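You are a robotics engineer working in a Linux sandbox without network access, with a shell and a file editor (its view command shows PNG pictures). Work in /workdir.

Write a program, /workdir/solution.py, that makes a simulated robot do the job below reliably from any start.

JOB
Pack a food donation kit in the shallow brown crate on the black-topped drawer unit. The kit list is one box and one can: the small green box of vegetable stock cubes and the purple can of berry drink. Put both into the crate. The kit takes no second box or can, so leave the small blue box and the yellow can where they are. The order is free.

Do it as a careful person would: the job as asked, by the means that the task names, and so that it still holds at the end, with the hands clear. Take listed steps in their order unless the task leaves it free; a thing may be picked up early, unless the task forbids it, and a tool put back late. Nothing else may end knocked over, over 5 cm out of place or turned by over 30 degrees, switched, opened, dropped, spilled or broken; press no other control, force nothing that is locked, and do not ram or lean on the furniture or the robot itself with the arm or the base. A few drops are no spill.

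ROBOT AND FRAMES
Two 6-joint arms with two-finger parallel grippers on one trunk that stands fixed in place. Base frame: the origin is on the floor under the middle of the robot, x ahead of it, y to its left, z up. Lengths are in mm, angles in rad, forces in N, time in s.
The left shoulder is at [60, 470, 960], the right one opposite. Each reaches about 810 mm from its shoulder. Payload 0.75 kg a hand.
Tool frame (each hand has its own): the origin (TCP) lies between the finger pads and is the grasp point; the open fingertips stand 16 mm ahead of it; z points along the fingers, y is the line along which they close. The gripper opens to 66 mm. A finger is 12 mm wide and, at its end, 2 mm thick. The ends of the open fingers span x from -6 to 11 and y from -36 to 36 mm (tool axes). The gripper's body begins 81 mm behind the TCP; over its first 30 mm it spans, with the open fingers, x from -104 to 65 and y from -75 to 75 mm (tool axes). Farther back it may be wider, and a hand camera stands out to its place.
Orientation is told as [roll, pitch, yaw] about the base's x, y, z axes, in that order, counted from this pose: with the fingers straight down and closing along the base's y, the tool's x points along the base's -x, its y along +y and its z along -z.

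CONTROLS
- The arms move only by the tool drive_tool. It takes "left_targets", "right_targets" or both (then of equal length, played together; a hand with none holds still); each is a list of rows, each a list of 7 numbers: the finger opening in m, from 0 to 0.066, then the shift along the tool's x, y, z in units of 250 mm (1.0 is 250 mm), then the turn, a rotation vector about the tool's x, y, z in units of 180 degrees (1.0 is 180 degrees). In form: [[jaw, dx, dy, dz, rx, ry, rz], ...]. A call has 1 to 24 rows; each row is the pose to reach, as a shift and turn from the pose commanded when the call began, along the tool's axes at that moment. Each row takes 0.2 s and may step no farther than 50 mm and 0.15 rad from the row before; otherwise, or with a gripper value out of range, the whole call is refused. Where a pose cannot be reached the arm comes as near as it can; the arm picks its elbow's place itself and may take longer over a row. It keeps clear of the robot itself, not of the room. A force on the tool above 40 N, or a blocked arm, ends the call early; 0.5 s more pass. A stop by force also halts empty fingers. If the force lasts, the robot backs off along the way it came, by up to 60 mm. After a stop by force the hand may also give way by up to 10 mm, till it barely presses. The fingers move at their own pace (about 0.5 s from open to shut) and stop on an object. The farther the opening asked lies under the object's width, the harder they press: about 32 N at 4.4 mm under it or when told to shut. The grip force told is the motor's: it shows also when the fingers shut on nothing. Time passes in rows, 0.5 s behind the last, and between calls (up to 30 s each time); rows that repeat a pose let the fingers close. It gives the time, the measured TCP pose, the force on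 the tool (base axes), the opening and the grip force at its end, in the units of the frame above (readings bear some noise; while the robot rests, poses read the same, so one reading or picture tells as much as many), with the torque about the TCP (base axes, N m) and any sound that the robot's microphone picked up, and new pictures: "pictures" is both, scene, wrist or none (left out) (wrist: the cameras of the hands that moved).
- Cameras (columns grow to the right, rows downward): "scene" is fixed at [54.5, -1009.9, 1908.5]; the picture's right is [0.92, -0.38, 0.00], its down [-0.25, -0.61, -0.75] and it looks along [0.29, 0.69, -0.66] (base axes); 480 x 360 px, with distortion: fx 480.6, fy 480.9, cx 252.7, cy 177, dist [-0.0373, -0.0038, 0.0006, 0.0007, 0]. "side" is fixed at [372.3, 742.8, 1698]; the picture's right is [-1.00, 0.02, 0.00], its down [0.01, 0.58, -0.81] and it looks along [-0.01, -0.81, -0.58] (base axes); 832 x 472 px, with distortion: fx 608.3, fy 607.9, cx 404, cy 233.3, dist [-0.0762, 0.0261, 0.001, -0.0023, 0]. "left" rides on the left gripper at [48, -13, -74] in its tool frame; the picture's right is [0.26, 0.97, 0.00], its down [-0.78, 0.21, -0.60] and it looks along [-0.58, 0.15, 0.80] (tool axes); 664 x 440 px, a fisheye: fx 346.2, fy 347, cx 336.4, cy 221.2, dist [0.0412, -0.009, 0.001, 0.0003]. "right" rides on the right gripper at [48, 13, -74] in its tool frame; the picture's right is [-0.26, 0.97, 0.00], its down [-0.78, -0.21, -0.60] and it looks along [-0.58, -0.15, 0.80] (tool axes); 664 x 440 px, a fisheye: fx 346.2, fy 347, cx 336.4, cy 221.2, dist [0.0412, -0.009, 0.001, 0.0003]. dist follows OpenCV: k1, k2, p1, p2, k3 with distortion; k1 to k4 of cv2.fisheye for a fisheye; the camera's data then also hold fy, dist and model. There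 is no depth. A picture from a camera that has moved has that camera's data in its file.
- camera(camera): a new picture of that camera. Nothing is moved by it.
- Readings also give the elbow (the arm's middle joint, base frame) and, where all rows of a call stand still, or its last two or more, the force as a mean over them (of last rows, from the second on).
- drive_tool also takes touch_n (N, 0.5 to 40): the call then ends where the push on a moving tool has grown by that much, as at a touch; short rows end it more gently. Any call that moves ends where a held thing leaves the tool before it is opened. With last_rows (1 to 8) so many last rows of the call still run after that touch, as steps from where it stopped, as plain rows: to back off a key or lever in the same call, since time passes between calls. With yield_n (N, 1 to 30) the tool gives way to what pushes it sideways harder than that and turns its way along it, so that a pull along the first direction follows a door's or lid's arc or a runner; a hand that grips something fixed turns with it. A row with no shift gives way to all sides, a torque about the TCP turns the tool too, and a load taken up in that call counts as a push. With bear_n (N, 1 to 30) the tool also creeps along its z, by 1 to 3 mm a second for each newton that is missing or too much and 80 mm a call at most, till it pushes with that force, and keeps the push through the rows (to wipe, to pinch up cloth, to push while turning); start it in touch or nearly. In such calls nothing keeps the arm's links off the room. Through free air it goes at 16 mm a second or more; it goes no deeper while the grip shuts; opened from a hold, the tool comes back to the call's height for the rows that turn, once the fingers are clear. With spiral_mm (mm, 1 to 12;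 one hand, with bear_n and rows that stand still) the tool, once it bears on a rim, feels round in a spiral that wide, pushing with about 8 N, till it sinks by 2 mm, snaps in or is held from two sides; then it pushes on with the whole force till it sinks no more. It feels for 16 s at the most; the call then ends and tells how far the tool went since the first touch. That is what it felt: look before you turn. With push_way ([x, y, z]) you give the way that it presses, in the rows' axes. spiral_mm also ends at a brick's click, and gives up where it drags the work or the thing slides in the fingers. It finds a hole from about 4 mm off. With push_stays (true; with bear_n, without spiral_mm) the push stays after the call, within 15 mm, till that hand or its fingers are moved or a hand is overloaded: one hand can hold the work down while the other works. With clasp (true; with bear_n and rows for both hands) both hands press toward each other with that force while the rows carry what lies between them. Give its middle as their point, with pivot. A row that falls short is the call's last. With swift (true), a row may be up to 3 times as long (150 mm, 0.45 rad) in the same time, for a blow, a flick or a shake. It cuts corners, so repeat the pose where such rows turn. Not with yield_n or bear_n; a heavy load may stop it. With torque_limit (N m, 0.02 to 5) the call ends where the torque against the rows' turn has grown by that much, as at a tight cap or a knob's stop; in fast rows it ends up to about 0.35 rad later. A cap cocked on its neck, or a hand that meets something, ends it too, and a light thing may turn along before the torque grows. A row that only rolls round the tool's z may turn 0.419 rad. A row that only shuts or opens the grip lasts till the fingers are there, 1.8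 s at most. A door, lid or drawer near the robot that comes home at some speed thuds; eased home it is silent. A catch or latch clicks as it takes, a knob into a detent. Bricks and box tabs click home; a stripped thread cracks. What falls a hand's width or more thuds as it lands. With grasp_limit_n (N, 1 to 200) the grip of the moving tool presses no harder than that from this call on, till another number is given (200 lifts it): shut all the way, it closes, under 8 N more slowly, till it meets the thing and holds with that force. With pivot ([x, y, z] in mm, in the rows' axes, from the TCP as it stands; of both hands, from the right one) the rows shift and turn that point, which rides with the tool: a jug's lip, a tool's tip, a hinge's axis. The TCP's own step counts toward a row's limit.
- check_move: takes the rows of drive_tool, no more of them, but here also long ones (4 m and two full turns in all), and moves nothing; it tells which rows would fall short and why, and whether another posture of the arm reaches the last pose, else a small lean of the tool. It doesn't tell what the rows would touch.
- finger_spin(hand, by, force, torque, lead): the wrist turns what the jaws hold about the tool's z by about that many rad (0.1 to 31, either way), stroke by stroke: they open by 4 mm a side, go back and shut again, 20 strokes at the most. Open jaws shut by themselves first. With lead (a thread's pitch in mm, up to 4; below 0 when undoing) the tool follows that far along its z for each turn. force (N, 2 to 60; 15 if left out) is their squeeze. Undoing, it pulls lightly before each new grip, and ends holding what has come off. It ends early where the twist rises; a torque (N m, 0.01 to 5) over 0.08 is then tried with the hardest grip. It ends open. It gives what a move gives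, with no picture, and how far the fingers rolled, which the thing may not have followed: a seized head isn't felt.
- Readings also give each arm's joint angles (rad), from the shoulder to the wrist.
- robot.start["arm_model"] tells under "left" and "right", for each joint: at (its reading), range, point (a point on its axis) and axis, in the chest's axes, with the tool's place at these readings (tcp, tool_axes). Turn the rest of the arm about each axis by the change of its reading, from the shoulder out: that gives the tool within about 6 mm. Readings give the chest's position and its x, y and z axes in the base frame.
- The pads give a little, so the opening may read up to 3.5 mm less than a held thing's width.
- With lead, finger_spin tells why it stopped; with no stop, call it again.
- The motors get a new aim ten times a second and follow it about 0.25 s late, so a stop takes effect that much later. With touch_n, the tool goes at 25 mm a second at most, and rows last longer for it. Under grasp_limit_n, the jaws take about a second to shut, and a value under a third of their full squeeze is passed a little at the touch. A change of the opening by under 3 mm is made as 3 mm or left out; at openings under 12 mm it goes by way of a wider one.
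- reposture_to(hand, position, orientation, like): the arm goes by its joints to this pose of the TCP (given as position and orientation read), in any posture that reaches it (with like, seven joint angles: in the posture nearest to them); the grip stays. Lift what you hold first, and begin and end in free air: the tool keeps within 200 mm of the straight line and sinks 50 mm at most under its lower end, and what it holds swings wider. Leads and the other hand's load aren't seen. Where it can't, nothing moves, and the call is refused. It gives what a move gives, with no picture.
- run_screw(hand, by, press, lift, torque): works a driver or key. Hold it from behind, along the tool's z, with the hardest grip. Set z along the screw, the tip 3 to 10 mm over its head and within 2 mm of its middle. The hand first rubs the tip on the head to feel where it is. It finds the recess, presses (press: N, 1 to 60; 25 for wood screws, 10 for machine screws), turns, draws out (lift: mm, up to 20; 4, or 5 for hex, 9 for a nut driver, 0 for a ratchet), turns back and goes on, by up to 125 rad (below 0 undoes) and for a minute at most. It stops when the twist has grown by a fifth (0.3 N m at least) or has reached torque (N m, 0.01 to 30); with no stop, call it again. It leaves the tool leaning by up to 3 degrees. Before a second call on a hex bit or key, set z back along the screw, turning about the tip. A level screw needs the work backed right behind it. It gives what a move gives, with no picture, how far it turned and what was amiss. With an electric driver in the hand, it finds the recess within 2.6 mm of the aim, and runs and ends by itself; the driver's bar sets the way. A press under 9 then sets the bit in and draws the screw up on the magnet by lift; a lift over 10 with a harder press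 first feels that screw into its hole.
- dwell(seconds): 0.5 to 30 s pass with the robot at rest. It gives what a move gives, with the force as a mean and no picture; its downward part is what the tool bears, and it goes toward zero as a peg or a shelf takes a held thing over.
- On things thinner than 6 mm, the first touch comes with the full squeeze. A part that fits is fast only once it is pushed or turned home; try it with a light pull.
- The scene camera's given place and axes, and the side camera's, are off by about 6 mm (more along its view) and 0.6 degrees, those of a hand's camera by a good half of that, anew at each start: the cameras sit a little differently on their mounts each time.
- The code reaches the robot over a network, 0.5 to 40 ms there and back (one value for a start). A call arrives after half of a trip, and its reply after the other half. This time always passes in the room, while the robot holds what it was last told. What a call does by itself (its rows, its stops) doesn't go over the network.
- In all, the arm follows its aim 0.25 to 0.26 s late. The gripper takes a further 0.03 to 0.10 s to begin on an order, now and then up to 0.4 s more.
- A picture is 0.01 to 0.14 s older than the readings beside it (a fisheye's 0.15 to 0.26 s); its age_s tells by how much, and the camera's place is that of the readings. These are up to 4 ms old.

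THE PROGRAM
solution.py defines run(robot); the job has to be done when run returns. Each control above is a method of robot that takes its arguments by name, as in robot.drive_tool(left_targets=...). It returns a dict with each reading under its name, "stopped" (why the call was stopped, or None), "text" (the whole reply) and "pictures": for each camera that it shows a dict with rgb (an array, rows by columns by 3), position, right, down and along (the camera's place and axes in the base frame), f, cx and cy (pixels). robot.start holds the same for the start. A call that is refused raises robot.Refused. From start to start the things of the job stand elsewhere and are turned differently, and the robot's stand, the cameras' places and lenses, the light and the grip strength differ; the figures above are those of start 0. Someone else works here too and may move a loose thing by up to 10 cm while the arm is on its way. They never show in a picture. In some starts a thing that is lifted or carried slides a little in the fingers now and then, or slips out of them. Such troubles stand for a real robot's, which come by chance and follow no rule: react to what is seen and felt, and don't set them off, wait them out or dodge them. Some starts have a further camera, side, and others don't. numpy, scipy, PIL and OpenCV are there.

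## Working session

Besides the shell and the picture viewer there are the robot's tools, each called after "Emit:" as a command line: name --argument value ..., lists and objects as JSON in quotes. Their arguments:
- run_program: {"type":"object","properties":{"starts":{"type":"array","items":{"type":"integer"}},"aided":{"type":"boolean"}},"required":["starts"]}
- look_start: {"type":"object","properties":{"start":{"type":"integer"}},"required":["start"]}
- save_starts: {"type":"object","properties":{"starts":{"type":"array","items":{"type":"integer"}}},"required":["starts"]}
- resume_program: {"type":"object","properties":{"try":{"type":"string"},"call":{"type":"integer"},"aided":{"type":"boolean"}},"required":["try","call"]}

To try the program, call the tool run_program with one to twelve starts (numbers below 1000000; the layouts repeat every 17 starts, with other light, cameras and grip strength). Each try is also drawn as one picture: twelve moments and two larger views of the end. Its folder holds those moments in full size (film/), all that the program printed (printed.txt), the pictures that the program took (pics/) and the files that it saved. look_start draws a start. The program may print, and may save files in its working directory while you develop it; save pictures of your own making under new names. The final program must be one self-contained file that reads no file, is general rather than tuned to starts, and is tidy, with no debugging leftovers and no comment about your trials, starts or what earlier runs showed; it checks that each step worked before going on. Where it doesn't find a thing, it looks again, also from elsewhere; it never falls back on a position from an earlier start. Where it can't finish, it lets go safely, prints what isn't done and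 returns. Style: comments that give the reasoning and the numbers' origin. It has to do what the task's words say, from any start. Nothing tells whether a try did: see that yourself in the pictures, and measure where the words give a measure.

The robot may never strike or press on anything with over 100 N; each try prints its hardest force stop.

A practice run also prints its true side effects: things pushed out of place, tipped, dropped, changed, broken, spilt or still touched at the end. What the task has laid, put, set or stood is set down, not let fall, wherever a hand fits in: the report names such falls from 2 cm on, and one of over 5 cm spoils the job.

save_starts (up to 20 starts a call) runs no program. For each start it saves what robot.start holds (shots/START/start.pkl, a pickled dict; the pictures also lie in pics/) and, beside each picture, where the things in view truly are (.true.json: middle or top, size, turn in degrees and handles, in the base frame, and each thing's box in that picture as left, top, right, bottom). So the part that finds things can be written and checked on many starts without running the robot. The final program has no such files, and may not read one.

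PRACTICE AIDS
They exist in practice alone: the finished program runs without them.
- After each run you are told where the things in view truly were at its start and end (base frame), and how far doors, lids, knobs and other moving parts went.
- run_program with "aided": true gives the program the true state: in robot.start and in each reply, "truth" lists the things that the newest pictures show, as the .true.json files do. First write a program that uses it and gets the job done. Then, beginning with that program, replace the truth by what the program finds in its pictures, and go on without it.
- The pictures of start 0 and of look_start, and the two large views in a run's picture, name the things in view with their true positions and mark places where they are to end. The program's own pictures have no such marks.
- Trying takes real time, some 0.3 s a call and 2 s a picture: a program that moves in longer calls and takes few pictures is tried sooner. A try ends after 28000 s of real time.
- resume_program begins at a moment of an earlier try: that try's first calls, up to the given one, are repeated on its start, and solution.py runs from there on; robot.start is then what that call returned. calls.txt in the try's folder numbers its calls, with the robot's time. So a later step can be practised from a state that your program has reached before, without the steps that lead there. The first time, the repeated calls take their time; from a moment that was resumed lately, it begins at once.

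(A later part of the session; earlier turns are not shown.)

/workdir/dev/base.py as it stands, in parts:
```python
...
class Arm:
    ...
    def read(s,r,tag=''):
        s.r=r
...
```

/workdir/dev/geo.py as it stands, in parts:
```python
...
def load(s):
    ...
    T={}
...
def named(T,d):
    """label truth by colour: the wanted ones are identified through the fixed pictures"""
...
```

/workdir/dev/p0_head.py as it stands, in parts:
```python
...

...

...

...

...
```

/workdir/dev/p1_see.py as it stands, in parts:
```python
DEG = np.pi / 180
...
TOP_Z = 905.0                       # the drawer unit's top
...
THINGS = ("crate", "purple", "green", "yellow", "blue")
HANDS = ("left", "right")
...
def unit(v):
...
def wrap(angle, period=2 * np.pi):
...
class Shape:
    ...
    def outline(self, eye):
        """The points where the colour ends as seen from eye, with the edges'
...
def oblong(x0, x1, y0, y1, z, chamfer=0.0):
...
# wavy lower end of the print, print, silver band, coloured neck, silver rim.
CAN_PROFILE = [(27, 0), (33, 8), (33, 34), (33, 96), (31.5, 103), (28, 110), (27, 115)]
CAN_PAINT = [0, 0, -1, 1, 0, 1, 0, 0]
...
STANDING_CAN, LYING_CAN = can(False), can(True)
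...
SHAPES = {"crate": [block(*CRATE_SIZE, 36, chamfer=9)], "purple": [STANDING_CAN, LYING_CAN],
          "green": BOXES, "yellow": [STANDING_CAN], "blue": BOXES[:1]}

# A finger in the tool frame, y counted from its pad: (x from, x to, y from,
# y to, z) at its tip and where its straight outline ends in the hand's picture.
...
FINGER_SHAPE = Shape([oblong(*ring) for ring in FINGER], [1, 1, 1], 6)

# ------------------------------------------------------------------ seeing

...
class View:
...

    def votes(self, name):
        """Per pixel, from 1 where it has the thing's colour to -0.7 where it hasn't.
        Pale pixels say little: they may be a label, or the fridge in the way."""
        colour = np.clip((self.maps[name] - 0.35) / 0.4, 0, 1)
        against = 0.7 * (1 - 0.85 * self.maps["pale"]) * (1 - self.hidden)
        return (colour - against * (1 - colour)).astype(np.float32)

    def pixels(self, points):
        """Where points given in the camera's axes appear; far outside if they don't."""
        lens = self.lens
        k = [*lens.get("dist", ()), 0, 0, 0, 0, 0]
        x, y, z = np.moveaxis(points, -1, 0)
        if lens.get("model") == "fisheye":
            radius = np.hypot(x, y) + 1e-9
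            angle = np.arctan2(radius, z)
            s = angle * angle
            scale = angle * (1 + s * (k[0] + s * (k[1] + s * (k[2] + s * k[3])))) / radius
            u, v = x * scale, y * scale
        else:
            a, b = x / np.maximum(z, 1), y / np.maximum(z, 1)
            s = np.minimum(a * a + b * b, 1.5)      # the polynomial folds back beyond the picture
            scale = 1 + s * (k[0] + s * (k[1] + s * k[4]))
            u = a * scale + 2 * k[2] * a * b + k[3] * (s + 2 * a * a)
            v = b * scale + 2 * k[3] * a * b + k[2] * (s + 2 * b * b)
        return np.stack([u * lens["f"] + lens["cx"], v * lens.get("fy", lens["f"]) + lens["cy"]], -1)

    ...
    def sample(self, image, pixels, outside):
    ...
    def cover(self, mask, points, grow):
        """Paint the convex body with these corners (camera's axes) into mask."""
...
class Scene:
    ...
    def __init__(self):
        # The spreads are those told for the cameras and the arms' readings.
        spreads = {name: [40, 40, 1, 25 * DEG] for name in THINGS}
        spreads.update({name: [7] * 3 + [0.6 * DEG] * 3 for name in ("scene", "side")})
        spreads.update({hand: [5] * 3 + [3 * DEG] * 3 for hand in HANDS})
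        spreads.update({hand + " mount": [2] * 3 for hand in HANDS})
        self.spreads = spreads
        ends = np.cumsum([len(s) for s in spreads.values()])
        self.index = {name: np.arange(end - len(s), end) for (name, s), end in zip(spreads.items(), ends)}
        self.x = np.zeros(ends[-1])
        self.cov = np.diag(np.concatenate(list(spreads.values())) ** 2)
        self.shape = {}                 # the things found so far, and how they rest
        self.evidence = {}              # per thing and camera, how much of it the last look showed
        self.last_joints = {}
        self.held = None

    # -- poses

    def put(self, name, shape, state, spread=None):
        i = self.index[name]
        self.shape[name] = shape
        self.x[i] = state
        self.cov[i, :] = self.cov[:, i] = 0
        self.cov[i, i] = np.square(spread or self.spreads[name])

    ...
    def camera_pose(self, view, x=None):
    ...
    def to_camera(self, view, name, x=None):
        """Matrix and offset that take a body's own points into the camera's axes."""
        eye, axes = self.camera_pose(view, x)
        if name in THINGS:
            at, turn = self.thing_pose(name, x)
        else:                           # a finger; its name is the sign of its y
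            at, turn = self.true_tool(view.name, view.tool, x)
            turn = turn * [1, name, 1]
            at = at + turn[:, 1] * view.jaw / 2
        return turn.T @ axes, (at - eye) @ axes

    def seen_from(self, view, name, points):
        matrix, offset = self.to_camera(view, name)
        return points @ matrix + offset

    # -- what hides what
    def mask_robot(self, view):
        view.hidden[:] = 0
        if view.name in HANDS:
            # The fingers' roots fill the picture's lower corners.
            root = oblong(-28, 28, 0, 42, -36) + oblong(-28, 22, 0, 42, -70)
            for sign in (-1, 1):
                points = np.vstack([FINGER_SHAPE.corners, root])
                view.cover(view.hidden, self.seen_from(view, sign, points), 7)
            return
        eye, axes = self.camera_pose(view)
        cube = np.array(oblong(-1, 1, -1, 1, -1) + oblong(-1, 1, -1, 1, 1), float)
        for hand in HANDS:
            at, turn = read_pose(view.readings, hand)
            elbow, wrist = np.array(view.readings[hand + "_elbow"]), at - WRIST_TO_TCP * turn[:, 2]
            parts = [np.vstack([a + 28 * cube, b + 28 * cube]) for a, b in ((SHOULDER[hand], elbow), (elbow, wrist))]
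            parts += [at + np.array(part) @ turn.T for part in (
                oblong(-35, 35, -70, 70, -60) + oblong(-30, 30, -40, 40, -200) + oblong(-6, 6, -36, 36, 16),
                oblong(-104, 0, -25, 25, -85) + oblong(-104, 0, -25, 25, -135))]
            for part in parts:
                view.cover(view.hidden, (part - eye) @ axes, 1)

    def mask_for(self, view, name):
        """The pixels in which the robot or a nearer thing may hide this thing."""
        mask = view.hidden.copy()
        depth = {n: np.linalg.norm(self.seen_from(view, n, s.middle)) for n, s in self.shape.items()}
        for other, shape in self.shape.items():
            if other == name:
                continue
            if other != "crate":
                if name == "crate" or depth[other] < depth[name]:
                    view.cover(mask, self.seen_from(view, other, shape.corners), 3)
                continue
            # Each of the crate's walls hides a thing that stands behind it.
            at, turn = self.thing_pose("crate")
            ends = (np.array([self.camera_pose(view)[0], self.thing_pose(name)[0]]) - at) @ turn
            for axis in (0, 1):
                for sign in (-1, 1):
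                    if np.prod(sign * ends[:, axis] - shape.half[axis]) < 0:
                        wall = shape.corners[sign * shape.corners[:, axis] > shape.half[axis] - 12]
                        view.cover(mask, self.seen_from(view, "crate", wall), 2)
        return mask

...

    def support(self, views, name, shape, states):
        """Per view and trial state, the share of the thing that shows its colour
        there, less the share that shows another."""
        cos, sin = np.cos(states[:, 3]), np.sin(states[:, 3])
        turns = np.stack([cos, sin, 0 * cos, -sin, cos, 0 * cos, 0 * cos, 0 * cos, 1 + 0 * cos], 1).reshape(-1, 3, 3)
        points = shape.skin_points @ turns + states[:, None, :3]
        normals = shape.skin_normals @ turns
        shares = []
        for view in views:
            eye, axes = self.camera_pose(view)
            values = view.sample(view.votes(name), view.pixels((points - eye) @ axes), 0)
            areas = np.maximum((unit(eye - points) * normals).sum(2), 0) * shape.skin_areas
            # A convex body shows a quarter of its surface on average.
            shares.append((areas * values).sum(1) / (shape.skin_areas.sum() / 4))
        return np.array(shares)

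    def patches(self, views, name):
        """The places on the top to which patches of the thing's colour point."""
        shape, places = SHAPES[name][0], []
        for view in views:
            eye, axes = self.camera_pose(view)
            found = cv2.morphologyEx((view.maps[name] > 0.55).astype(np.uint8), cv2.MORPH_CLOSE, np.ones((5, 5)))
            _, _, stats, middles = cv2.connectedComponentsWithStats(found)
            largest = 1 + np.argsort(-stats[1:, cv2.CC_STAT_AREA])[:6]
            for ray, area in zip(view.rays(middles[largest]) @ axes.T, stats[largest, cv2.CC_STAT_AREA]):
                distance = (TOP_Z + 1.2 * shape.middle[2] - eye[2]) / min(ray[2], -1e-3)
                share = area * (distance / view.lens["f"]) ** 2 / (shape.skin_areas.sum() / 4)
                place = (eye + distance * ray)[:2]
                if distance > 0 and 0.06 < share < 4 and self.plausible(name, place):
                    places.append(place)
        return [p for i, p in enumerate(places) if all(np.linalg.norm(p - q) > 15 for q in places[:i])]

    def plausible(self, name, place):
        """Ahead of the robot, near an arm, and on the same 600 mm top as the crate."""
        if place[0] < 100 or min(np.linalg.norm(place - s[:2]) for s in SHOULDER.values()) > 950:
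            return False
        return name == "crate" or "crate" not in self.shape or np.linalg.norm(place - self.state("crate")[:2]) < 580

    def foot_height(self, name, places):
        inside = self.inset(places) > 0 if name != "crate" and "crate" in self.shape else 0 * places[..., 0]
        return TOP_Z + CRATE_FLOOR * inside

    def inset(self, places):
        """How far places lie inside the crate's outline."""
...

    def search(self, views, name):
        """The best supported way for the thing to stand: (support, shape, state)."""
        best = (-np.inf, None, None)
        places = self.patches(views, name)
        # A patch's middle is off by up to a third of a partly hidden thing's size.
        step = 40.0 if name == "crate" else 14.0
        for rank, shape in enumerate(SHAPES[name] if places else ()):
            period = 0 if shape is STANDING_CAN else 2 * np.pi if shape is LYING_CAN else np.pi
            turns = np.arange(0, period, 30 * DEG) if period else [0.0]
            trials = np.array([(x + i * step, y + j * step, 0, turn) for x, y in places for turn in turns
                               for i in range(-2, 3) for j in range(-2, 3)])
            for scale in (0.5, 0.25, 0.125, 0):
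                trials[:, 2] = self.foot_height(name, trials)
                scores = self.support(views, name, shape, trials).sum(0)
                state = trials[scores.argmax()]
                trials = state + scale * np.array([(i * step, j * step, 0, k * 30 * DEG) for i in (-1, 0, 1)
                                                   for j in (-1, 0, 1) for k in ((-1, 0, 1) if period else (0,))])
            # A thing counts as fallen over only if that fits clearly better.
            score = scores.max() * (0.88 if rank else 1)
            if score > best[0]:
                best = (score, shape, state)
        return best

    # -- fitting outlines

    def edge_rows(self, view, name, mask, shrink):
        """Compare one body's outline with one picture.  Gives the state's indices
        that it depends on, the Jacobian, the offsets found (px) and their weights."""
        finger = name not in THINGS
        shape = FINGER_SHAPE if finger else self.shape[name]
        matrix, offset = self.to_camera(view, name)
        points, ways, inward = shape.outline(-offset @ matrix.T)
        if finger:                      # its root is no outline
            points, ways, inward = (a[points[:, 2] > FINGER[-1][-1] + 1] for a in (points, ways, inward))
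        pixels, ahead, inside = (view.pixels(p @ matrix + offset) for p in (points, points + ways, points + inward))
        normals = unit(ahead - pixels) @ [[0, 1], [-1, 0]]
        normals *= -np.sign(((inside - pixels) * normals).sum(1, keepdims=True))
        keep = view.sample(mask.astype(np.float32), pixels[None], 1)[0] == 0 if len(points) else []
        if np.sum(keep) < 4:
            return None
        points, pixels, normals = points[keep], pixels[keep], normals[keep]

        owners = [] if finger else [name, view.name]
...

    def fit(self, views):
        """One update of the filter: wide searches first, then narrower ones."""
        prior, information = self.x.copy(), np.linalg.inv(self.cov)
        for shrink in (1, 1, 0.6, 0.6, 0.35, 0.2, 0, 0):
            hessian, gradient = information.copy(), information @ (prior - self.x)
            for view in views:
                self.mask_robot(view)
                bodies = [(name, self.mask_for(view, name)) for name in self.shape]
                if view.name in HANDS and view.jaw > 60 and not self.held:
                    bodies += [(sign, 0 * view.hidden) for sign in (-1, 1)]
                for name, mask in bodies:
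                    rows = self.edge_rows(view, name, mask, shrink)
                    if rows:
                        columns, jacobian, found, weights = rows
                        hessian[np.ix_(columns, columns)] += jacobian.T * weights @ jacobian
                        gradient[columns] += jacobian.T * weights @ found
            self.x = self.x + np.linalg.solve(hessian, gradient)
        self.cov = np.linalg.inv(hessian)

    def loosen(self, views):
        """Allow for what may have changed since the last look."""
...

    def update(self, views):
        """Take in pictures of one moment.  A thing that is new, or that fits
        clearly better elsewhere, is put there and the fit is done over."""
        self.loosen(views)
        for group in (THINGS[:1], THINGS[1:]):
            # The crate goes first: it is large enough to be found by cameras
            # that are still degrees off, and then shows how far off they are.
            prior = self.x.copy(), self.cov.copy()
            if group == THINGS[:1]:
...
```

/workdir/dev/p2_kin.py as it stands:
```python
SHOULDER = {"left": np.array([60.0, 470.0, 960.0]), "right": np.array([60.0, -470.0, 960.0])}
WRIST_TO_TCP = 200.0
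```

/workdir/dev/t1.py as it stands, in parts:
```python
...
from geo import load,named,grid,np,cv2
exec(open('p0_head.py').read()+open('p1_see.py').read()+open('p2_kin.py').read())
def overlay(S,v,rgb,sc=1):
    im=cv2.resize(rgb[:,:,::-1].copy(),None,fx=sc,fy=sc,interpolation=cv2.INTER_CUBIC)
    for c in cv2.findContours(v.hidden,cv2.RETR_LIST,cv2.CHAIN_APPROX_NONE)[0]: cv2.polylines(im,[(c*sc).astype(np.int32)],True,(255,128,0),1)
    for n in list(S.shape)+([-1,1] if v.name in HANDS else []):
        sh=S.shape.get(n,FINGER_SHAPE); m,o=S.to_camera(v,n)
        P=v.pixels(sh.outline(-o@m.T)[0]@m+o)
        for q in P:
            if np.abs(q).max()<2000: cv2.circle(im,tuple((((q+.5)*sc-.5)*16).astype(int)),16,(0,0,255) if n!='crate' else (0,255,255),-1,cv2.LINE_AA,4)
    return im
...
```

```bash
cd /workdir/dev; cp p1_see.py p1_old.py; python - <<'EOF'
s=open('p1_see.py').read()
def sub(a,b,new):
    global s
    i=s.index(a); j=s.index(b,i) if b else len(s)
    s=s[:i]+new+s[j:]
s=s.replace("(33, 96), (31.5, 103), (28, 110), (27, 115)]","(33, 97), (31, 105), (29, 109), (27.3, 115)]")
sub("# A finger in the tool frame","# ------------------------------------------------------------------ seeing",'''# A finger in the tool frame, y counted outward from its pad, as measured in the
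# hand cameras' pictures: rings from tip to root, and the pad's straight far edge
# as an outline (points, their direction, a direction into the finger).
FINGER = np.array([oblong(-3, 11, 0, 3, 16), oblong(-17, 19, 4, 18, -30), oblong(-28, 26, 6, 42, -70)], float)
PAD_EDGE = np.linspace([-3.7, 0.55, 8], [-18.8, 4.7, -35], 16)
PAD_OUTLINE = PAD_EDGE, unit(np.gradient(PAD_EDGE, axis=0)), np.tile([0.0, 1.0, 0.0], (16, 1))


''')
sub("    def votes(self, name):","    def pixels(self",'''    def votes(self, name, hidden):
        """Per pixel, from 1 where it has the thing's colour to -0.7 where it hasn't.
        Pale pixels say little: they may be a label, or the fridge in the way."""
        colour = np.clip((self.maps[name] - 0.35) / 0.4, 0, 1)
        against = 0.7 * (1 - 0.85 * self.maps["pale"]) * (1 - hidden)
        return (colour - against * (1 - colour)).astype(np.float32)

''')
sub("        self.evidence = {}","    # -- poses",'''        self.evidence = {}              # per thing and camera, how much of it the last look showed
        self.fallen = set()             # things that may have fallen over
        self.held = None
        self.last_joints = {}

''')
sub("            # The fingers' roots fill","            return\n        eye, axes",'''            # The fingers, and their roots, which fill the picture's lower corners.
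            root = np.vstack([oblong(-10, 26, 10, 42, -34), FINGER[2]])
            for sign, part in itertools.product((-1, 1), (FINGER[:2], FINGER[1:], root)):
                view.cover(view.hidden, self.seen_from(view, sign, part.reshape(-1, 3)), 8)
''')
sub("    def mask_for(self","            # Each of the crate's walls",'''    def mask_for(self, view, name):
        """The pixels in which the robot or a nearer thing may hide this thing."""
        mask = view.hidden.copy()
        depth = {n: np.linalg.norm(self.seen_from(view, n, s.middle)) for n, s in self.shape.items()}
        for other, shape in self.shape.items():
            if other == name or (other == "crate" and name not in depth):
                continue
            if other != "crate":
                if name == "crate" or depth[other] < depth.get(name, np.inf):
                    grow = 3 + int(3 * view.lens["f"] / depth[other])
                    view.cover(mask, self.seen_from(view, other, shape.corners), grow)
                continue
''')
sub("    def support(self","    def patches(self",'''    def support(self, votes, shape, states, place):
        """Per view and trial state, the votes within the thing's coloured outline,
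        as a share of the pixels that such a thing would fill at place."""
        cos, sin = np.cos(states[:, 3]), np.sin(states[:, 3])
        turns = np.stack([cos, sin, 0 * cos, -sin, cos, 0 * cos, 0 * cos, 0 * cos, 1 + 0 * cos], 1).reshape(-1, 3, 3)
        points = shape.skin_points @ turns + states[:, None, :3]
        normals = shape.skin_normals @ turns
        shares = []
        for view, image in votes.items():
            eye, axes = self.camera_pose(view)
            values = view.sample(image, view.pixels((points - eye) @ axes), 0)
            sight = eye - points
            areas = np.maximum((unit(sight) * normals).sum(2), 0) * shape.skin_areas / (sight ** 2).sum(2)
            # A convex body shows a quarter of its surface on average.
            full = shape.skin_areas.sum() / 4 / np.sum((eye - [*place, TOP_Z + shape.middle[2]]) ** 2)
            shares.append((areas * values).sum(1) / full)
        return np.array(shares)

''')
sub("    def plausible(self","    def foot_height",'''    def plausible(self, name, place):
        """Ahead of the robot, on the same 600 mm top as the crate and near the
        same arm.  That keeps out the bags of like colour on the floor."""
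        if name in self.shape:          # people move things by 100 mm at most
            return np.linalg.norm(place - self.state(name)[:2]) < 170
        crate = self.state("crate")[:2] if "crate" in self.shape else place
        shoulder = SHOULDER[nearest_hand(crate)][:2]
        return (place[0] > 100 and np.linalg.norm(place - crate) < 560
                and np.linalg.norm(place - shoulder) < (950 if name == "crate" else 820))

''')
sub("    def search(self","    # -- fitting outlines",'''    def search(self, votes, name):
        """The best supported way for the thing to stand: (support, shape, state)."""
        best = (-np.inf, None, None)
        known = name in self.shape
        shapes = SHAPES[name] if name in self.fallen else SHAPES[name][:1]
        # A patch's middle is off by up to a third of a partly hidden thing's size.
        step = 40.0 if name == "crate" else 14.0
        for shape, (x, y) in itertools.product(shapes, self.patches(votes, name)):
            period = 0 if shape is STANDING_CAN else 2 * np.pi if shape is LYING_CAN else np.pi
            turns = np.arange(0, period, 30 * DEG) if period else [0.0]
            trials = np.array([(x + i * step, y + j * step, 0, turn) for turn in turns
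                               for i in range(-2, 3) for j in range(-2, 3)])
            for scale in (0.5, 0.25, 0.125, 0):
                trials[:, 2] = self.foot_height(name, trials)
                scores = self.support(votes, shape, trials, self.state(name)[:2] if known else (x, y)).sum(0)
                state = trials[scores.argmax()]
                trials = state + scale * np.array([(i * step, j * step, 0, k * 30 * DEG) for i in (-1, 0, 1)
                                                   for j in (-1, 0, 1) for k in ((-1, 0, 1) if period else (0,))])
            if scores.max() > best[0]:
                best = (scores.max(), shape, state)
        return best

''')
sub("        shape = FINGER_SHAPE if finger","        pixels, ahead, inside",'''        matrix, offset = self.to_camera(view, name)
        points, ways, inward = PAD_OUTLINE if finger else self.shape[name].outline(-offset @ matrix.T)
''')
sub("    def fit(self, views):","            hessian, gradient = information",'''    def fit(self, views, prior, cov):
        """One update of the filter: wide searches first, then narrower ones."""
        self.cov, information = cov, np.linalg.inv(cov)
        for shrink in (1, 1, 0.6, 0.6, 0.35, 0.2, 0, 0):
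''')
s=s.replace("for name in self.shape]\n                if view.name in HANDS and view.jaw > 60","for name in self.shape if name != self.held]\n                if view.name in HANDS and view.jaw > 50")
sub("    def update(self, views):",None,'''    def judge(self, views, name):
        """The votes on a thing, and per view the support for where it is believed to be."""
        votes = {view: view.votes(name, self.mask_for(view, name)) for view in views}
        if name not in self.shape:
            return votes, np.zeros(len(views))
        state = self.state(name)
        return votes, self.support(votes, self.shape[name], state[None], state[:2])[:, 0]

    def update(self, views):
        """Take in pictures of one moment.  A thing that is new, or that fits
        clearly better elsewhere, is put there and the fit is done over."""
        self.loosen(views)
        prior, cov = self.x.copy(), self.cov.copy()
        self.fit(views, prior, cov)
        # The crate goes first: it is large enough to be found by cameras that
        # are still degrees off, and then shows how far off they are.
        for group, ratio, margin in ((THINGS[:1], 1.04, 0.04), (THINGS[1:], 1.2, 0.12)):
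            changed = False
            for name in group:
                if name == self.held:
                    continue
                votes, shares = self.judge(views, name)
                score, shape, state = self.search(votes, name)
                if score > ratio * max(shares.sum(), 0) + margin:
                    self.put(name, shape, state)
                    i = self.index[name]
                    prior[i], cov[i, :], cov[:, i] = state, self.cov[i, :], self.cov[:, i]
                    changed = True
                elif shares.sum() < -0.15:      # its place is in plain view, and empty
                    del self.shape[name]
            if changed:
                self.fit(views, prior, cov)
        self.evidence = {name: dict(zip((view.name for view in views), self.judge(views, name)[1]))
                         for name in THINGS}
''')
open('p1_see.py','w').write(s)
open('p2_kin.py','w').write('''SHOULDER = {"left": np.array([60.0, 470.0, 960.0]), "right": np.array([60.0, -470.0, 960.0])}
WRIST_TO_TCP = 200.0
def nearest_hand(place):
    return min(HANDS, key=lambda hand: np.linalg.norm(place[:2] - SHOULDER[hand][:2]))
''')
t=open('t1.py').read()
t=t.replace("sh=S.shape.get(n,FINGER_SHAPE); m,o=S.to_camera(v,n)","m,o=S.to_camera(v,n)").replace("P=v.pixels(sh.outline(-o@m.T)[0]@m+o)","P=v.pixels((S.shape[n].outline(-o@m.T)[0] if n in S.shape else PAD_EDGE)@m+o)")
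open('t1.py','w').write(t)
EOF
python rp.py "[3,5,6,7,15,16]" | cut -c1-175
```

```text
start 3
start   c:  11 -11   1d(1.4) p:   6  -9(0.4) g:   5 -10   2d(2.0) y:   9 -12(0.8) b:  11 -10   0d(1.4) [ 1. -1. -3.] [-2.7  0.1  1.8] [-3.8 -0.2  0.2] 0.3s
survey  c:   9  -9  -0d(1.8) p:   6  -8(0.8) g:   6  -8   1d(1.7) y:  10 -10(1.7) b:   9  -9   0d(0.8) [ 3.  2. -3.] [-2.6 -2.5  2.6] [-4.2 -0.1  0.4] 0.2s
can100  c:  12  -3  -0d(0.5) p:   6  -7(0.1) g:   7  -5   1d(0.5) y:  10  -9(0.0) b:  10  -7  -1d(0.5) [-1.  0. -9.] [-2.1 -2.7  4.8] [-4.3 -0.2  0.3] 0.2s
can45   c:  10   1  -0d(0.4) p:   4  -8(0.2) g:   5  -4   1d(1.0) y:   9  -9(0.0) b:   9  -6  -0d(0.5) [  0.  -0. -10.] [-2.  -2.9  5.1] [-4.3 -0.2  0.3] 0.2s
can0    c: -68 -62   1d(0.3) p:   4  -8(0.2) g:   4  -4   2d(1.0) y:   9  -8(0.0) b:   9  -6  -0d(0.6) [  0.  -0. -10.] [-2.  -2.9  5. ] [-4.3 -0.2  0.4] 0.1s
crate1  c: -24 -21  11d(0.9) p:   4  -8(0.0) g:   3  -3   2d(0.0) y:   8 -10(0.6) b:   9  -6  -1d(0.8) [ -1.   1. -10.] [-2.4 -3.6  4.3] [-4.3 -0.2  0.3] 0.1s
crate2  c:   8  -7   0d(1.3) p:   5  -8(0.4) g:   4  -5   2d(1.0) y:   9  -9(0.7) b:   8  -6   0d(0.6) [ 2. -2. -9.] [-1.9 -3.1  3.6] [-4.3 -0.2  0.3] 0.2s
crate3  c:   8  -7   0d(0.3) p:   5  -8(0.0) g:   4  -5   2d(0.0) y:   9  -9(0.0) b:   8  -6   0d(0.0) [ 0. -2. -9.] [-1.9 -3.2  3.9] [-4.3 -0.2  0.3] 0.1s
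box     c:   7  -9  -0d(1.5) p:   5  -9(0.4) g:   4  -7   0d(1.6) y:   8  -9(0.7) b:   7  -8   0d(0.1) [  0.  -6. -13.] [ 0.4 -4.   4.5] [-4.3 -0.2  0.3] 0.2s
start 5
start   c:   6  -8  -0d(1.5) p:  -1  -2(0.4) g:   2  -4  -0d(1.4) y:-------- b:-------- [-1. -1. -3.] [ 3.6 -1.3 -3.2] [ 4.2 -1.1 -1.2] 0.2s
survey  c:   4  -4  -0d(2.1) p:  -3  -1(0.6) g:  -0   0  -1d(1.5) y:-------- b:-200 673   3d(0.9) [ 2. -0. -3.] [ 2.9  1.  -3.6] [ 4.1 -1.  -1.2] 0.3s
can100  c:   7  -5  -2d(0.6) p:  -4  -1(0.2) g:   0   2  -2d(0.6) y:-------- b:-200 673   3d(-0.0) [ 2.  0. -5.] [ 2.7  1.1 -5.9] [ 4.3 -1.1 -1.3] 0.1s
can45   c:   7 -11  -1d(0.5) p:  -4  -2(0.3) g:   2   2  -2d(0.7) y:-------- b:-200 673   3d(0.0) [ 3.  1. -5.] [ 2.6  1.  -5.8] [ 4.4 -1.1 -1.3] 0.1s
can0    c:   9 -13  -1d(0.4) p:  -4  -3(0.3) g:   2   2  -2d(0.7) y:-------- b:-200 673   3d(0.0) [ 4.  1. -5.] [ 2.6  1.  -5.8] [ 4.4 -1.  -1.3] 0.1s
crate1  c:   7 -12  -0d(1.0) p:  -4  -3(0.0) g:   2   2  -2d(0.0) y:-------- b:-200 673   3d(0.0) [ 4. -2. -3.] [ 4.2  1.5 -4.9] [ 4.4 -1.  -1.3] 0.1s
crate2  c:   4  -5  -0d(1.6) p:  -2  -3(0.2) g:  -1   0  -2d(0.8) y:-------- b:-200 673   3d(-0.1) [ 3. -1. -2.] [ 3.2  1.4 -6. ] [ 4.4 -1.  -1.3] 0.2s
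crate3  c:  -5  -7  -2d(0.3) p:  -2  -2(0.0) g:  -1   1  -2d(0.0) y:-------- b:-200 673   3d(0.0) [ 3. -1. -2.] [ 3.1  1.2 -5.9] [ 4.4 -1.  -1.3] 0.1s
box     c:   1  -3  -0d(2.0) p:  -4  -2(1.0) g:  -3   1   0d(1.3) y:-------- b:-200 673   3d(0.0) [-4.  7. -7.] [ 1.5 -1.  -5.9] [ 4.4 -1.  -1.3] 0.1s
start 6
start   c:   2  -1  -0d(1.7) p:  -1   3(0.3) g:   0   2  -1d(1.5) y:  -1  -2(0.3) b:  -0  -0  -0d(1.8) [ 1. -0. -1.] [ 0.7  0.6 -5.2] [ 0.6  0.6 -0.2] 0.2s
survey  c:   3   1  -0d(1.9) p:   0   2(0.6) g:   1   3  -0d(1.5) y:   1  -2(0.7) b:   2   1   1d(1.7) [-0.  1. -0.] [ 0.4  0.8 -5.2] [ 0.3  0.9 -0.1] 0.2s
can100  c:   3   2  -1d(0.8) p:   0   2(0.2) g:   1   4   0d(0.3) y:   1  -2(0.9) b:   1   1  -0d(0.5) [ 1.  0. -1.] [ 0.1  0.9 -5.4] [ 0.3  1.  -0.2] 0.1s
can45   c:   4   3  -1d(0.7) p:  -0   3(0.3) g: -13  12 -32d(0.1) y:   1  -2(0.9) b:   1   1  -1d(0.5) [ 1.  1. -1.] [ 0.3  0.6 -5.3] [ 0.2  1.  -0.2] 0.2s
can0    c:   4   2  -1d(0.6) p:  -1   3(0.3) g: -13  12 -32d(0.1) y:   2  -2(0.6) b:   1   1  -1d(0.5) [ 1.  1. -0.] [ 0.3  0.7 -5.3] [ 0.2  1.  -0.2] 0.1s
crate1  c:   3   2  -1d(1.0) p:  -1   3(0.0) g: -13  12 -32d(0.0) y:   2  -2(0.0) b:   1   1  -1d(0.0) [1. 1. 2.] [ 0.2  0.6 -5. ] [ 0.2  1.  -0.3] 0.1s
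crate2  c:   2   1   0d(1.4) p:  -0   2(0.3) g:   1   5  -2d(0.6) y:   3  -2(0.1) b:   2   1  -0d(1.0) [-2.  0.  1.] [ 0.1  1.1 -5.5] [ 0.2  1.  -0.3] 0.2s
crate3  c:   2   1  -0d(0.4) p:  -0   2(0.0) g:   1   5  -2d(0.0) y:   3  -2(0.0) b:   2   1  -0d(0.0) [-2.  0.  1.] [ 0.2  1.2 -5.6] [ 0.2  1.  -0.3] 0.1s
box     c:   2   2  -0d(1.8) p:  -1   2(0.3) g:   0   4  -1d(1.4) y:   1  -1(0.4) b:   1   2   1d(1.1) [-2.  0. -8.] [-0.7  0.7 -4.6] [ 0.1  1.  -0.3] 0.2s
start 7
start   c:   1  -6   0d(2.3) p:  -3 -19(0.7) g:   0  -7  -2d(1.0) y:  -5 -16(0.3) b:  -2  -7   3d(0.8) [1. 1. 1.] [-0.   2.  -2.4] [-0.3  2.4  0.1] 0.2s
survey  c:   1  -9  -0d(1.6) p:  -2 -14(0.7) g:  -1 -11  -0d(1.7) y:  -2 -14(0.9) b:  -2  -7   3d(1.0) [ 0.  1. -0.] [ 1.1  2.9 -2.3] [-0.4  2.4 -0.1] 0.2s
can100  c:   1  -8  -0d(0.0) p:  -3 -12(0.5) g:  -2 -10  -0d(0.0) y:  -1 -11(0.8) b:  -3  -9   1d(0.8) [-2. -4.  3.] [ 0.8  2.2 -4. ] [-0.1  2.4 -0.1] 0.1s
can45   c:   1  -8  -0d(0.0) p:  -2 -12(0.4) g:  -2 -10   0d(0.0) y:  -1 -10(0.8) b:  -3  -9   0d(0.8) [-0. -4.  4.] [ 0.6  1.8 -3.9] [ 0.   2.4 -0.1] 0.1s
can0    c:   1  -8  -0d(0.0) p:  -3 -11(0.3) g:  -2 -10  -0d(0.0) y:  -2 -10(0.7) b:  -3  -9  -0d(0.8) [-1. -4.  4.] [ 0.6  1.6 -3.8] [ 0.1  2.4 -0.1] 0.1s
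crate1  c:   0  -7  -0d(0.8) p:  -3 -10(0.9) g:  -4  -6  -1d(0.5) y:  -3 -10(0.9) b:  -3  -9  -1d(0.0) [ 1. -6.  3.] [ 1.1  1.9 -2.4] [ 0.1  2.5 -0.1] 0.1s
crate2  c:   0  -4   0d(1.4) p:  -4 -17(0.2) g:  -1  -5  -2d(0.9) y:  -3  -7(0.8) b:  -2  -6   2d(1.4) [ 4. -3.  1.] [ 0.9  1.8 -3.6] [ 0.1  2.5 -0.1] 0.3s
crate3  c:  11   2   9d(0.4) p:  -3 -16(0.0) g:  -1  -5  -2d(-0.0) y:  -3  -7(0.0) b:  -1  -7   2d(0.3) [ 4. -2.  0.] [ 0.8  1.3 -3.5] [ 0.1  2.5 -0.1] 0.1s
box     c:  -1 -11  -0d(1.5) p:  -2 -16(0.9) g:  -2  -5  -1d(1.7) y:  -4  -7(1.1) b:  -3  -6   2d(1.6) [ 5.  3. -2.] [ 0.4  1.7 -3.2] [ 0.1  2.5 -0.1] 0.3s
start 15
start   c:   3  -7   0d(1.8) p:  -1  -7(1.1) g:  -2  -6   1d(2.0) y:   0  -7(1.2) b:  -0  -6   1d(1.3) [2. 1. 3.] [ 0.2 -4.7 -0.1] [-1.  -2.4  0.6] 0.3s
survey  c:   1  -8   0d(1.6) p:  -3  -8(0.9) g:  -5  -8  -0d(1.2) y:  -3  -8(1.1) b:  -2  -7   2d(1.4) [ 3. -1.  3.] [ 3.6 -3.5 -0.2] [-1.2 -2.5  0.7] 0.2s
can100  c: -37 -51  29d(0.6) p:  -1  -6(0.1) g:  -2  -7  -0d(1.1) y:  -2  -8(1.0) b:  -0  -6   1d(0.7) [-0. -0. -5.] [ 2.3 -3.4 -2.7] [-1.2 -2.5  0.5] 0.2s
can45   c: -46 -44  23d(0.5) p:   0  -6(0.2) g:  -2  -8  -1d(1.2) y:  -3  -9(1.0) b:  -1  -8   0d(0.5) [-1.  0. -5.] [ 2.  -3.3 -2.9] [-1.2 -2.6  0.5] 0.2s
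can0    c: -35 -91  72d(0.4) p:   1  -7(0.2) g:  -0  -7  -1d(1.2) y:  -4  -8(0.9) b:  -2  -8   0d(0.4) [-1.  0. -5.] [ 1.8 -3.1 -3.1] [-1.2 -2.6  0.5] 0.2s
crate1  c:  -3  -7  -0d(1.1) p:   1  -7(0.0) g:  -0  -7  -1d(0.0) y:  -2  -9(0.8) b:  -3  -8   0d(0.6) [ 1.  1. -3.] [ 3.2 -2.9 -1.2] [-1.3 -2.6  0.5] 0.1s
crate2  c:   4  -8  -1d(1.2) p:  -0  -6(0.4) g:  -2  -7   0d(1.1) y:  -1  -7(0.7) b:  -0  -7   0d(0.8) [-1.  2. -4.] [ 3.  -3.  -1.9] [-1.3 -2.6  0.6] 0.1s
crate3  c:   4  -9  -1d(0.3) p:  -0  -6(0.0) g:  -2  -7   0d(0.0) y:  -1  -7(0.0) b:  -0  -8   0d(0.0) [-2.  2. -4.] [ 3. -3. -2.] [-1.3 -2.6  0.5] 0.1s
box     c: -18 -24  -0d(1.9) p:  -1  -8(1.2) g:  -2  -7  -2d(1.8) y:  -2  -7(1.6) b:  -0  -7  -0d(1.0) [ 1.  4. -6.] [-1.6 -4.7 -1.9] [-1.3 -2.6  0.5] 0.3s
start 16
start   c:   3   3   1d(1.7) p:   2   3(0.7) g:   2   1   1d(1.7) y:   6  -2(1.6) b:   2   1  -0d(1.3) [-0. -4.  1.] [0.8 4.3 3.2] [-3.5 -2.5  0.8] 0.3s
survey  c:   5   5   1d(2.3) p:   6   4(0.8) g:   8   1   2d(1.6) y:   8   2(1.3) b:   6   3  -1d(0.6) [-4. -0. -1.] [-1.1  4.2  2.8] [-3.7 -2.7  0.6] 0.2s
can100  c:   3   6   0d(0.8) p:   3   3(0.4) g:   4   2   1d(1.1) y:   4   1(0.2) b:   5   1  -0d(0.7) [ 3. -6.  3.] [-2.3  3.1  5.9] [-3.7 -2.8  0.6] 0.2s
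can45   c:   2 -42 -70d(0.5) p:   2   6(0.8) g:   3   3   1d(1.2) y:   5   2(0.0) b:   5   3  -0d(0.7) [ 4. -7.  4.] [-2.   2.9  6. ] [-3.7 -2.8  0.6] 0.2s
can0    c:   2 -42 -70d(0.5) p:   2   7(0.8) g:   3   3   1d(1.1) y:   5   2(0.0) b:   6   3  -0d(0.7) [ 5. -7.  4.] [-1.8  2.8  6.1] [-3.7 -2.8  0.6] 0.1s
crate1  c:   6   3   0d(1.1) p:   2   7(0.0) g:   2   3   0d(0.0) y:   4   2(0.4) b:   4   1   0d(0.7) [ 0. -4.  7.] [-2.4  3.   4.5] [-3.7 -2.8  0.6] 0.1s
crate2  c:   3   3   1d(1.6) p:   2   3(0.5) g:   2   2   1d(0.6) y:   4   1(0.1) b:   3   0   1d(0.2) [ 4. -6.  8.] [-2.2  3.6  5. ] [-3.7 -2.8  0.6] 0.1s
crate3  c:  -5-116 -51d(0.3) p:   2   3(0.0) g:   2   2   1d(0.0) y:   4   1(0.0) b:   3   0   1d(0.0) [ 4. -6.  8.] [-2.2  3.6  5. ] [-3.7 -2.9  0.5] 0.1s
box     c:   2  -0  -1d(1.4) p:   3   3(0.5) g:   3   5   0d(1.3) y:   5  -0(1.7) b:   3   2  -1d(0.9) [-2. -9.  7.] [-0.3  2.9  4.7] [-3.7 -2.9  0.4] 0.3s
```

View /workdir/dev/rp3.png

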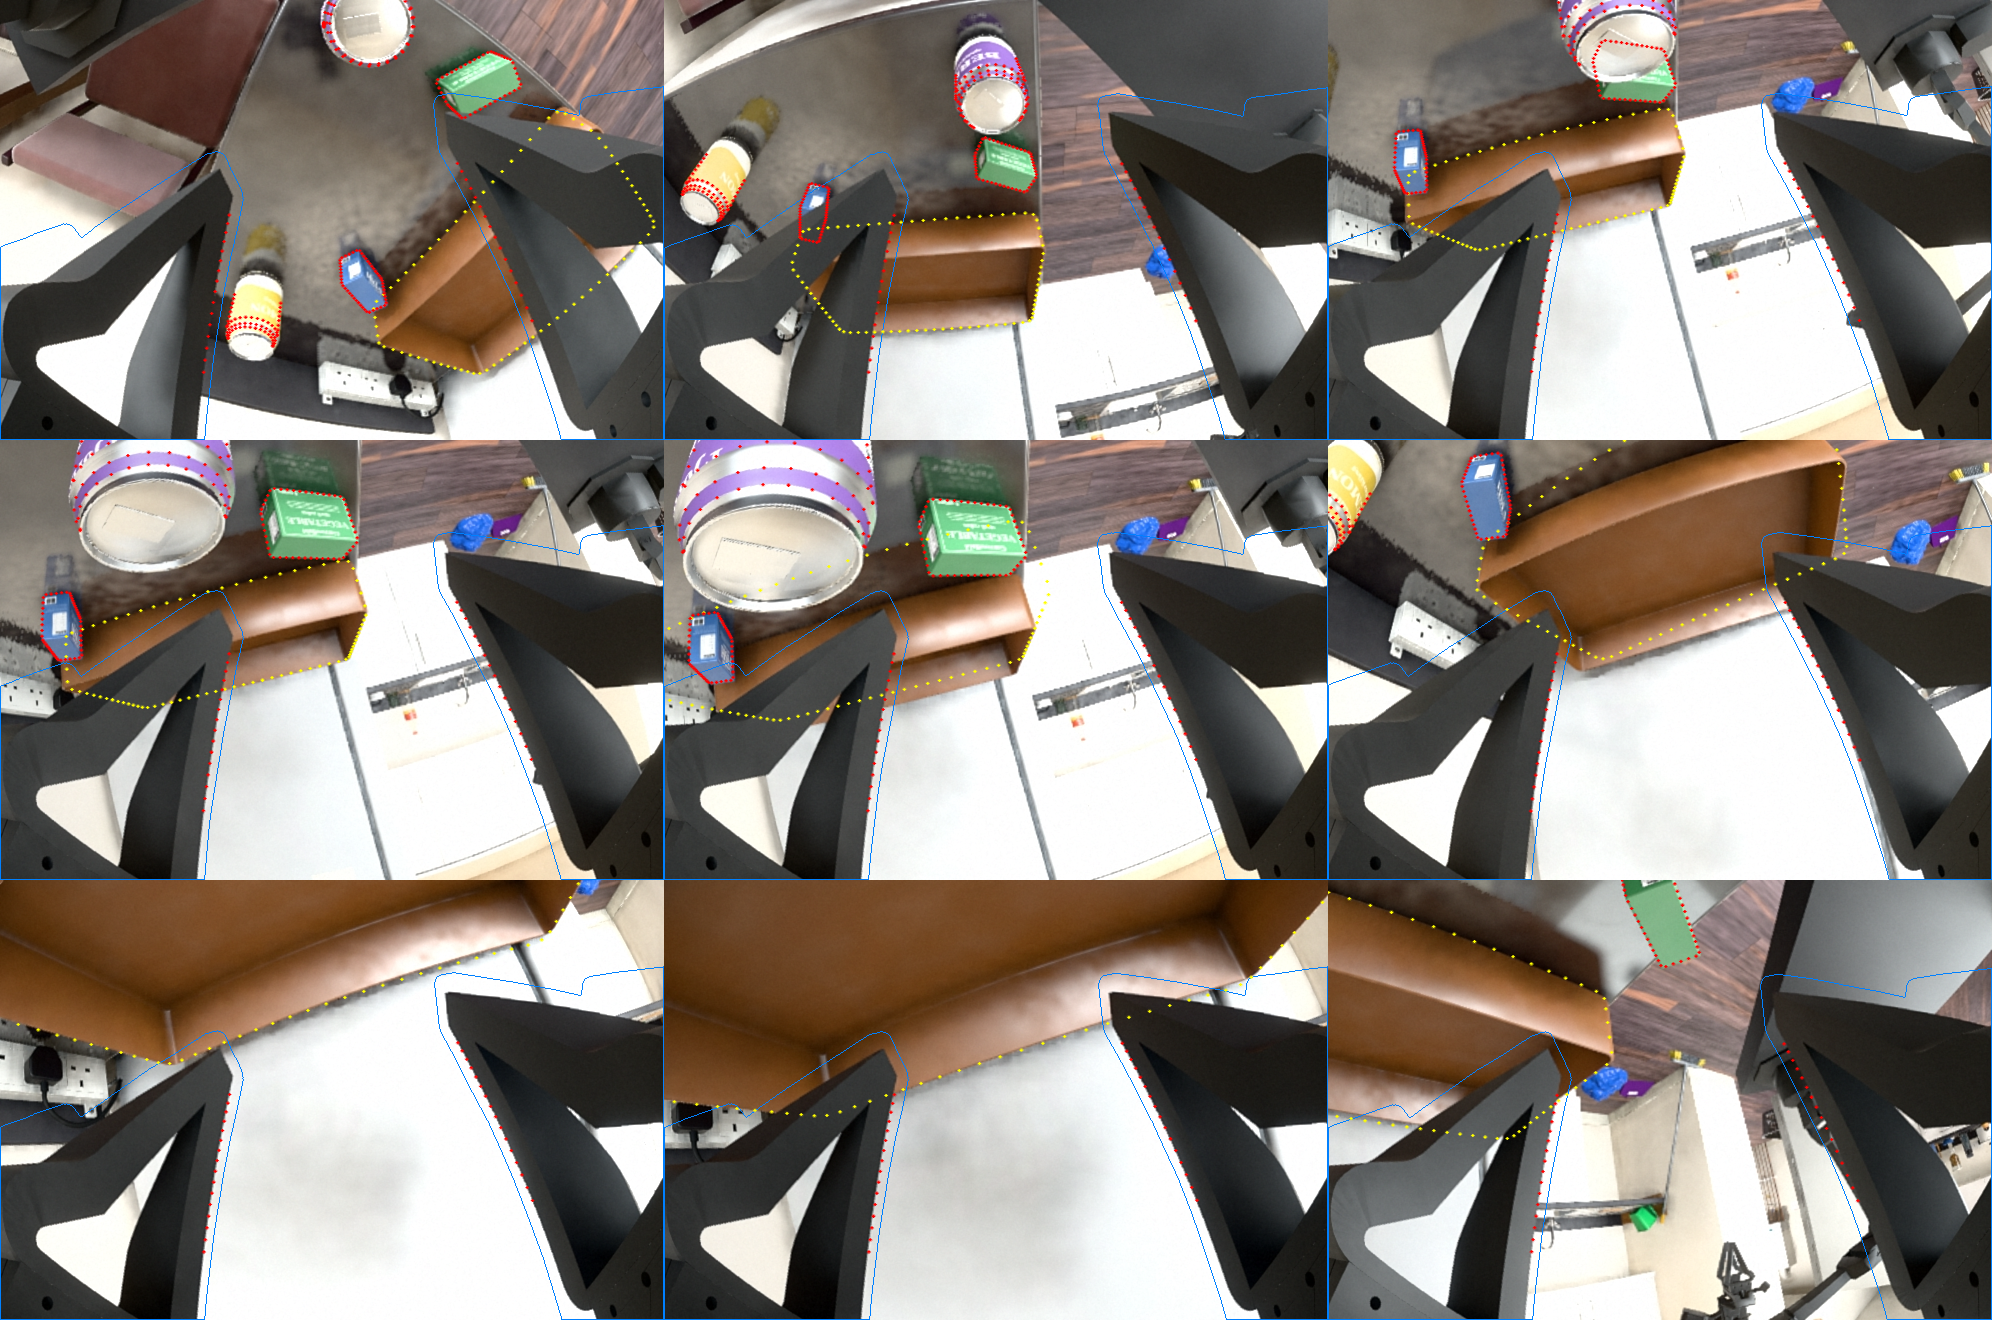

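```bash
cd /workdir/dev; cat > d1.py <<'EOF'
from t1 import *
for s in range(17):
    d,T=load(s); N=named(T,d); c=np.array(N['crate']['centre'][:2]); sh=SHOULDER[nearest_hand(c)][:2]
    print(s,nearest_hand(c),c,f"r={np.linalg.norm(c-sh):.0f} yaw-rad={wrap(N['crate']['yaw']-np.degrees(np.arctan2(*(c-sh)[::-1])),180):.0f}",' '.join(f"{n[0]}:{np.array(N[n]['centre'][:2]).round()} {np.linalg.norm(N[n]['centre'][:2]-c):.0f}/{np.linalg.norm(N[n]['centre'][:2]-sh):.0f}" for n in THINGS[1:]))
EOF
python d1.py
```

```text
0 right [629. -98.] r=680 yaw-rad=21 p:[ 295. -186.] 345/369 g:[ 369. -260.] 306/374 y:[ 475. -423.] 360/418 b:[ 500. -310.] 248/468
1 right [532. -98.] r=601 yaw-rad=4 p:[ 223. -229.] 336/291 g:[ 326. -168.] 218/402 y:[ 462. -418.] 328/405 b:[ 397. -310.] 251/373
2 right [674. -95.] r=719 yaw-rad=26 p:[ 405. -179.] 282/451 g:[ 486. -205.] 218/502 y:[ 515. -461.] 399/455 b:[ 576. -386.] 307/523
3 right [631.  -8.] r=734 yaw-rad=1 p:[ 264. -156.] 396/374 g:[354. -54.] 281/509 y:[ 555. -379.] 379/503 b:[ 579. -234.] 232/570
4 right [619. -47.] r=701 yaw-rad=11 p:[ 284. -153.] 351/388 g:[ 376. -215.] 295/406 y:[ 561. -431.] 388/503 b:[ 597. -318.] 272/558
5 left [574.  25.] r=680 yaw-rad=86 p:[ 349. -221.] 333/749 g:[301. -79.] 292/600 y:[ 517. -395.] 424/978 b:[ 591. -320.] 345/952
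6 right [ 609. -153.] r=634 yaw-rad=16 p:[ 280. -242.] 341/317 g:[ 342. -136.] 268/437 y:[ 488. -390.] 266/435 b:[ 464. -288.] 198/443
7 left [446. 406.] r=391 yaw-rad=-85 p:[398.  44.] 365/544 g:[388. 183.] 230/436 y:[494.  45.] 364/607 b:[621. 139.] 319/651
8 right [ 700. -103.] r=738 yaw-rad=14 p:[ 303. -221.] 414/348 g:[ 324. -134.] 377/427 y:[ 369. -288.] 379/359 b:[ 509. -250.] 241/500
9 right [ 606. -140.] r=638 yaw-rad=16 p:[ 371. -230.] 252/393 g:[ 461. -273.] 197/447 y:[ 606. -495.] 355/547 b:[ 708. -385.] 265/654
10 right [607. -76.] r=674 yaw-rad=13 p:[ 280. -249.] 370/312 g:[ 349. -136.] 265/442 y:[ 513. -346.] 286/470 b:[ 436. -249.] 243/436
11 right [646. -23.] r=737 yaw-rad=10 p:[ 354. -194.] 338/403 g:[ 477. -126.] 198/541 y:[ 473. -306.] 332/444 b:[ 544. -192.] 197/558
12 left [612.  18.] r=713 yaw-rad=86 p:[ 258. -166.] 399/666 g:[404. -76.] 228/645 y:[ 423. -293.] 364/845 b:[ 530. -198.] 231/817
13 right [ 671. -117.] r=706 yaw-rad=21 p:[ 291. -236.] 398/329 g:[389. -86.] 284/506 y:[ 450. -386.] 348/399 b:[ 622. -389.] 276/568
14 right [596. -30.] r=693 yaw-rad=5 p:[ 354. -202.] 297/398 g:[ 294. -134.] 319/409 y:[ 437. -373.] 378/389 b:[ 571. -398.] 369/516
15 right [660. -54.] r=730 yaw-rad=9 p:[ 406. -283.] 342/393 g:[ 460. -123.] 212/530 y:[ 615. -454.] 403/555 b:[ 621. -272.] 221/595
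16 right [630. -56.] r=704 yaw-rad=14 p:[ 344. -183.] 313/404 g:[ 441. -235.] 260/448 y:[ 568. -453.] 402/508 b:[ 576. -305.] 255/542
```

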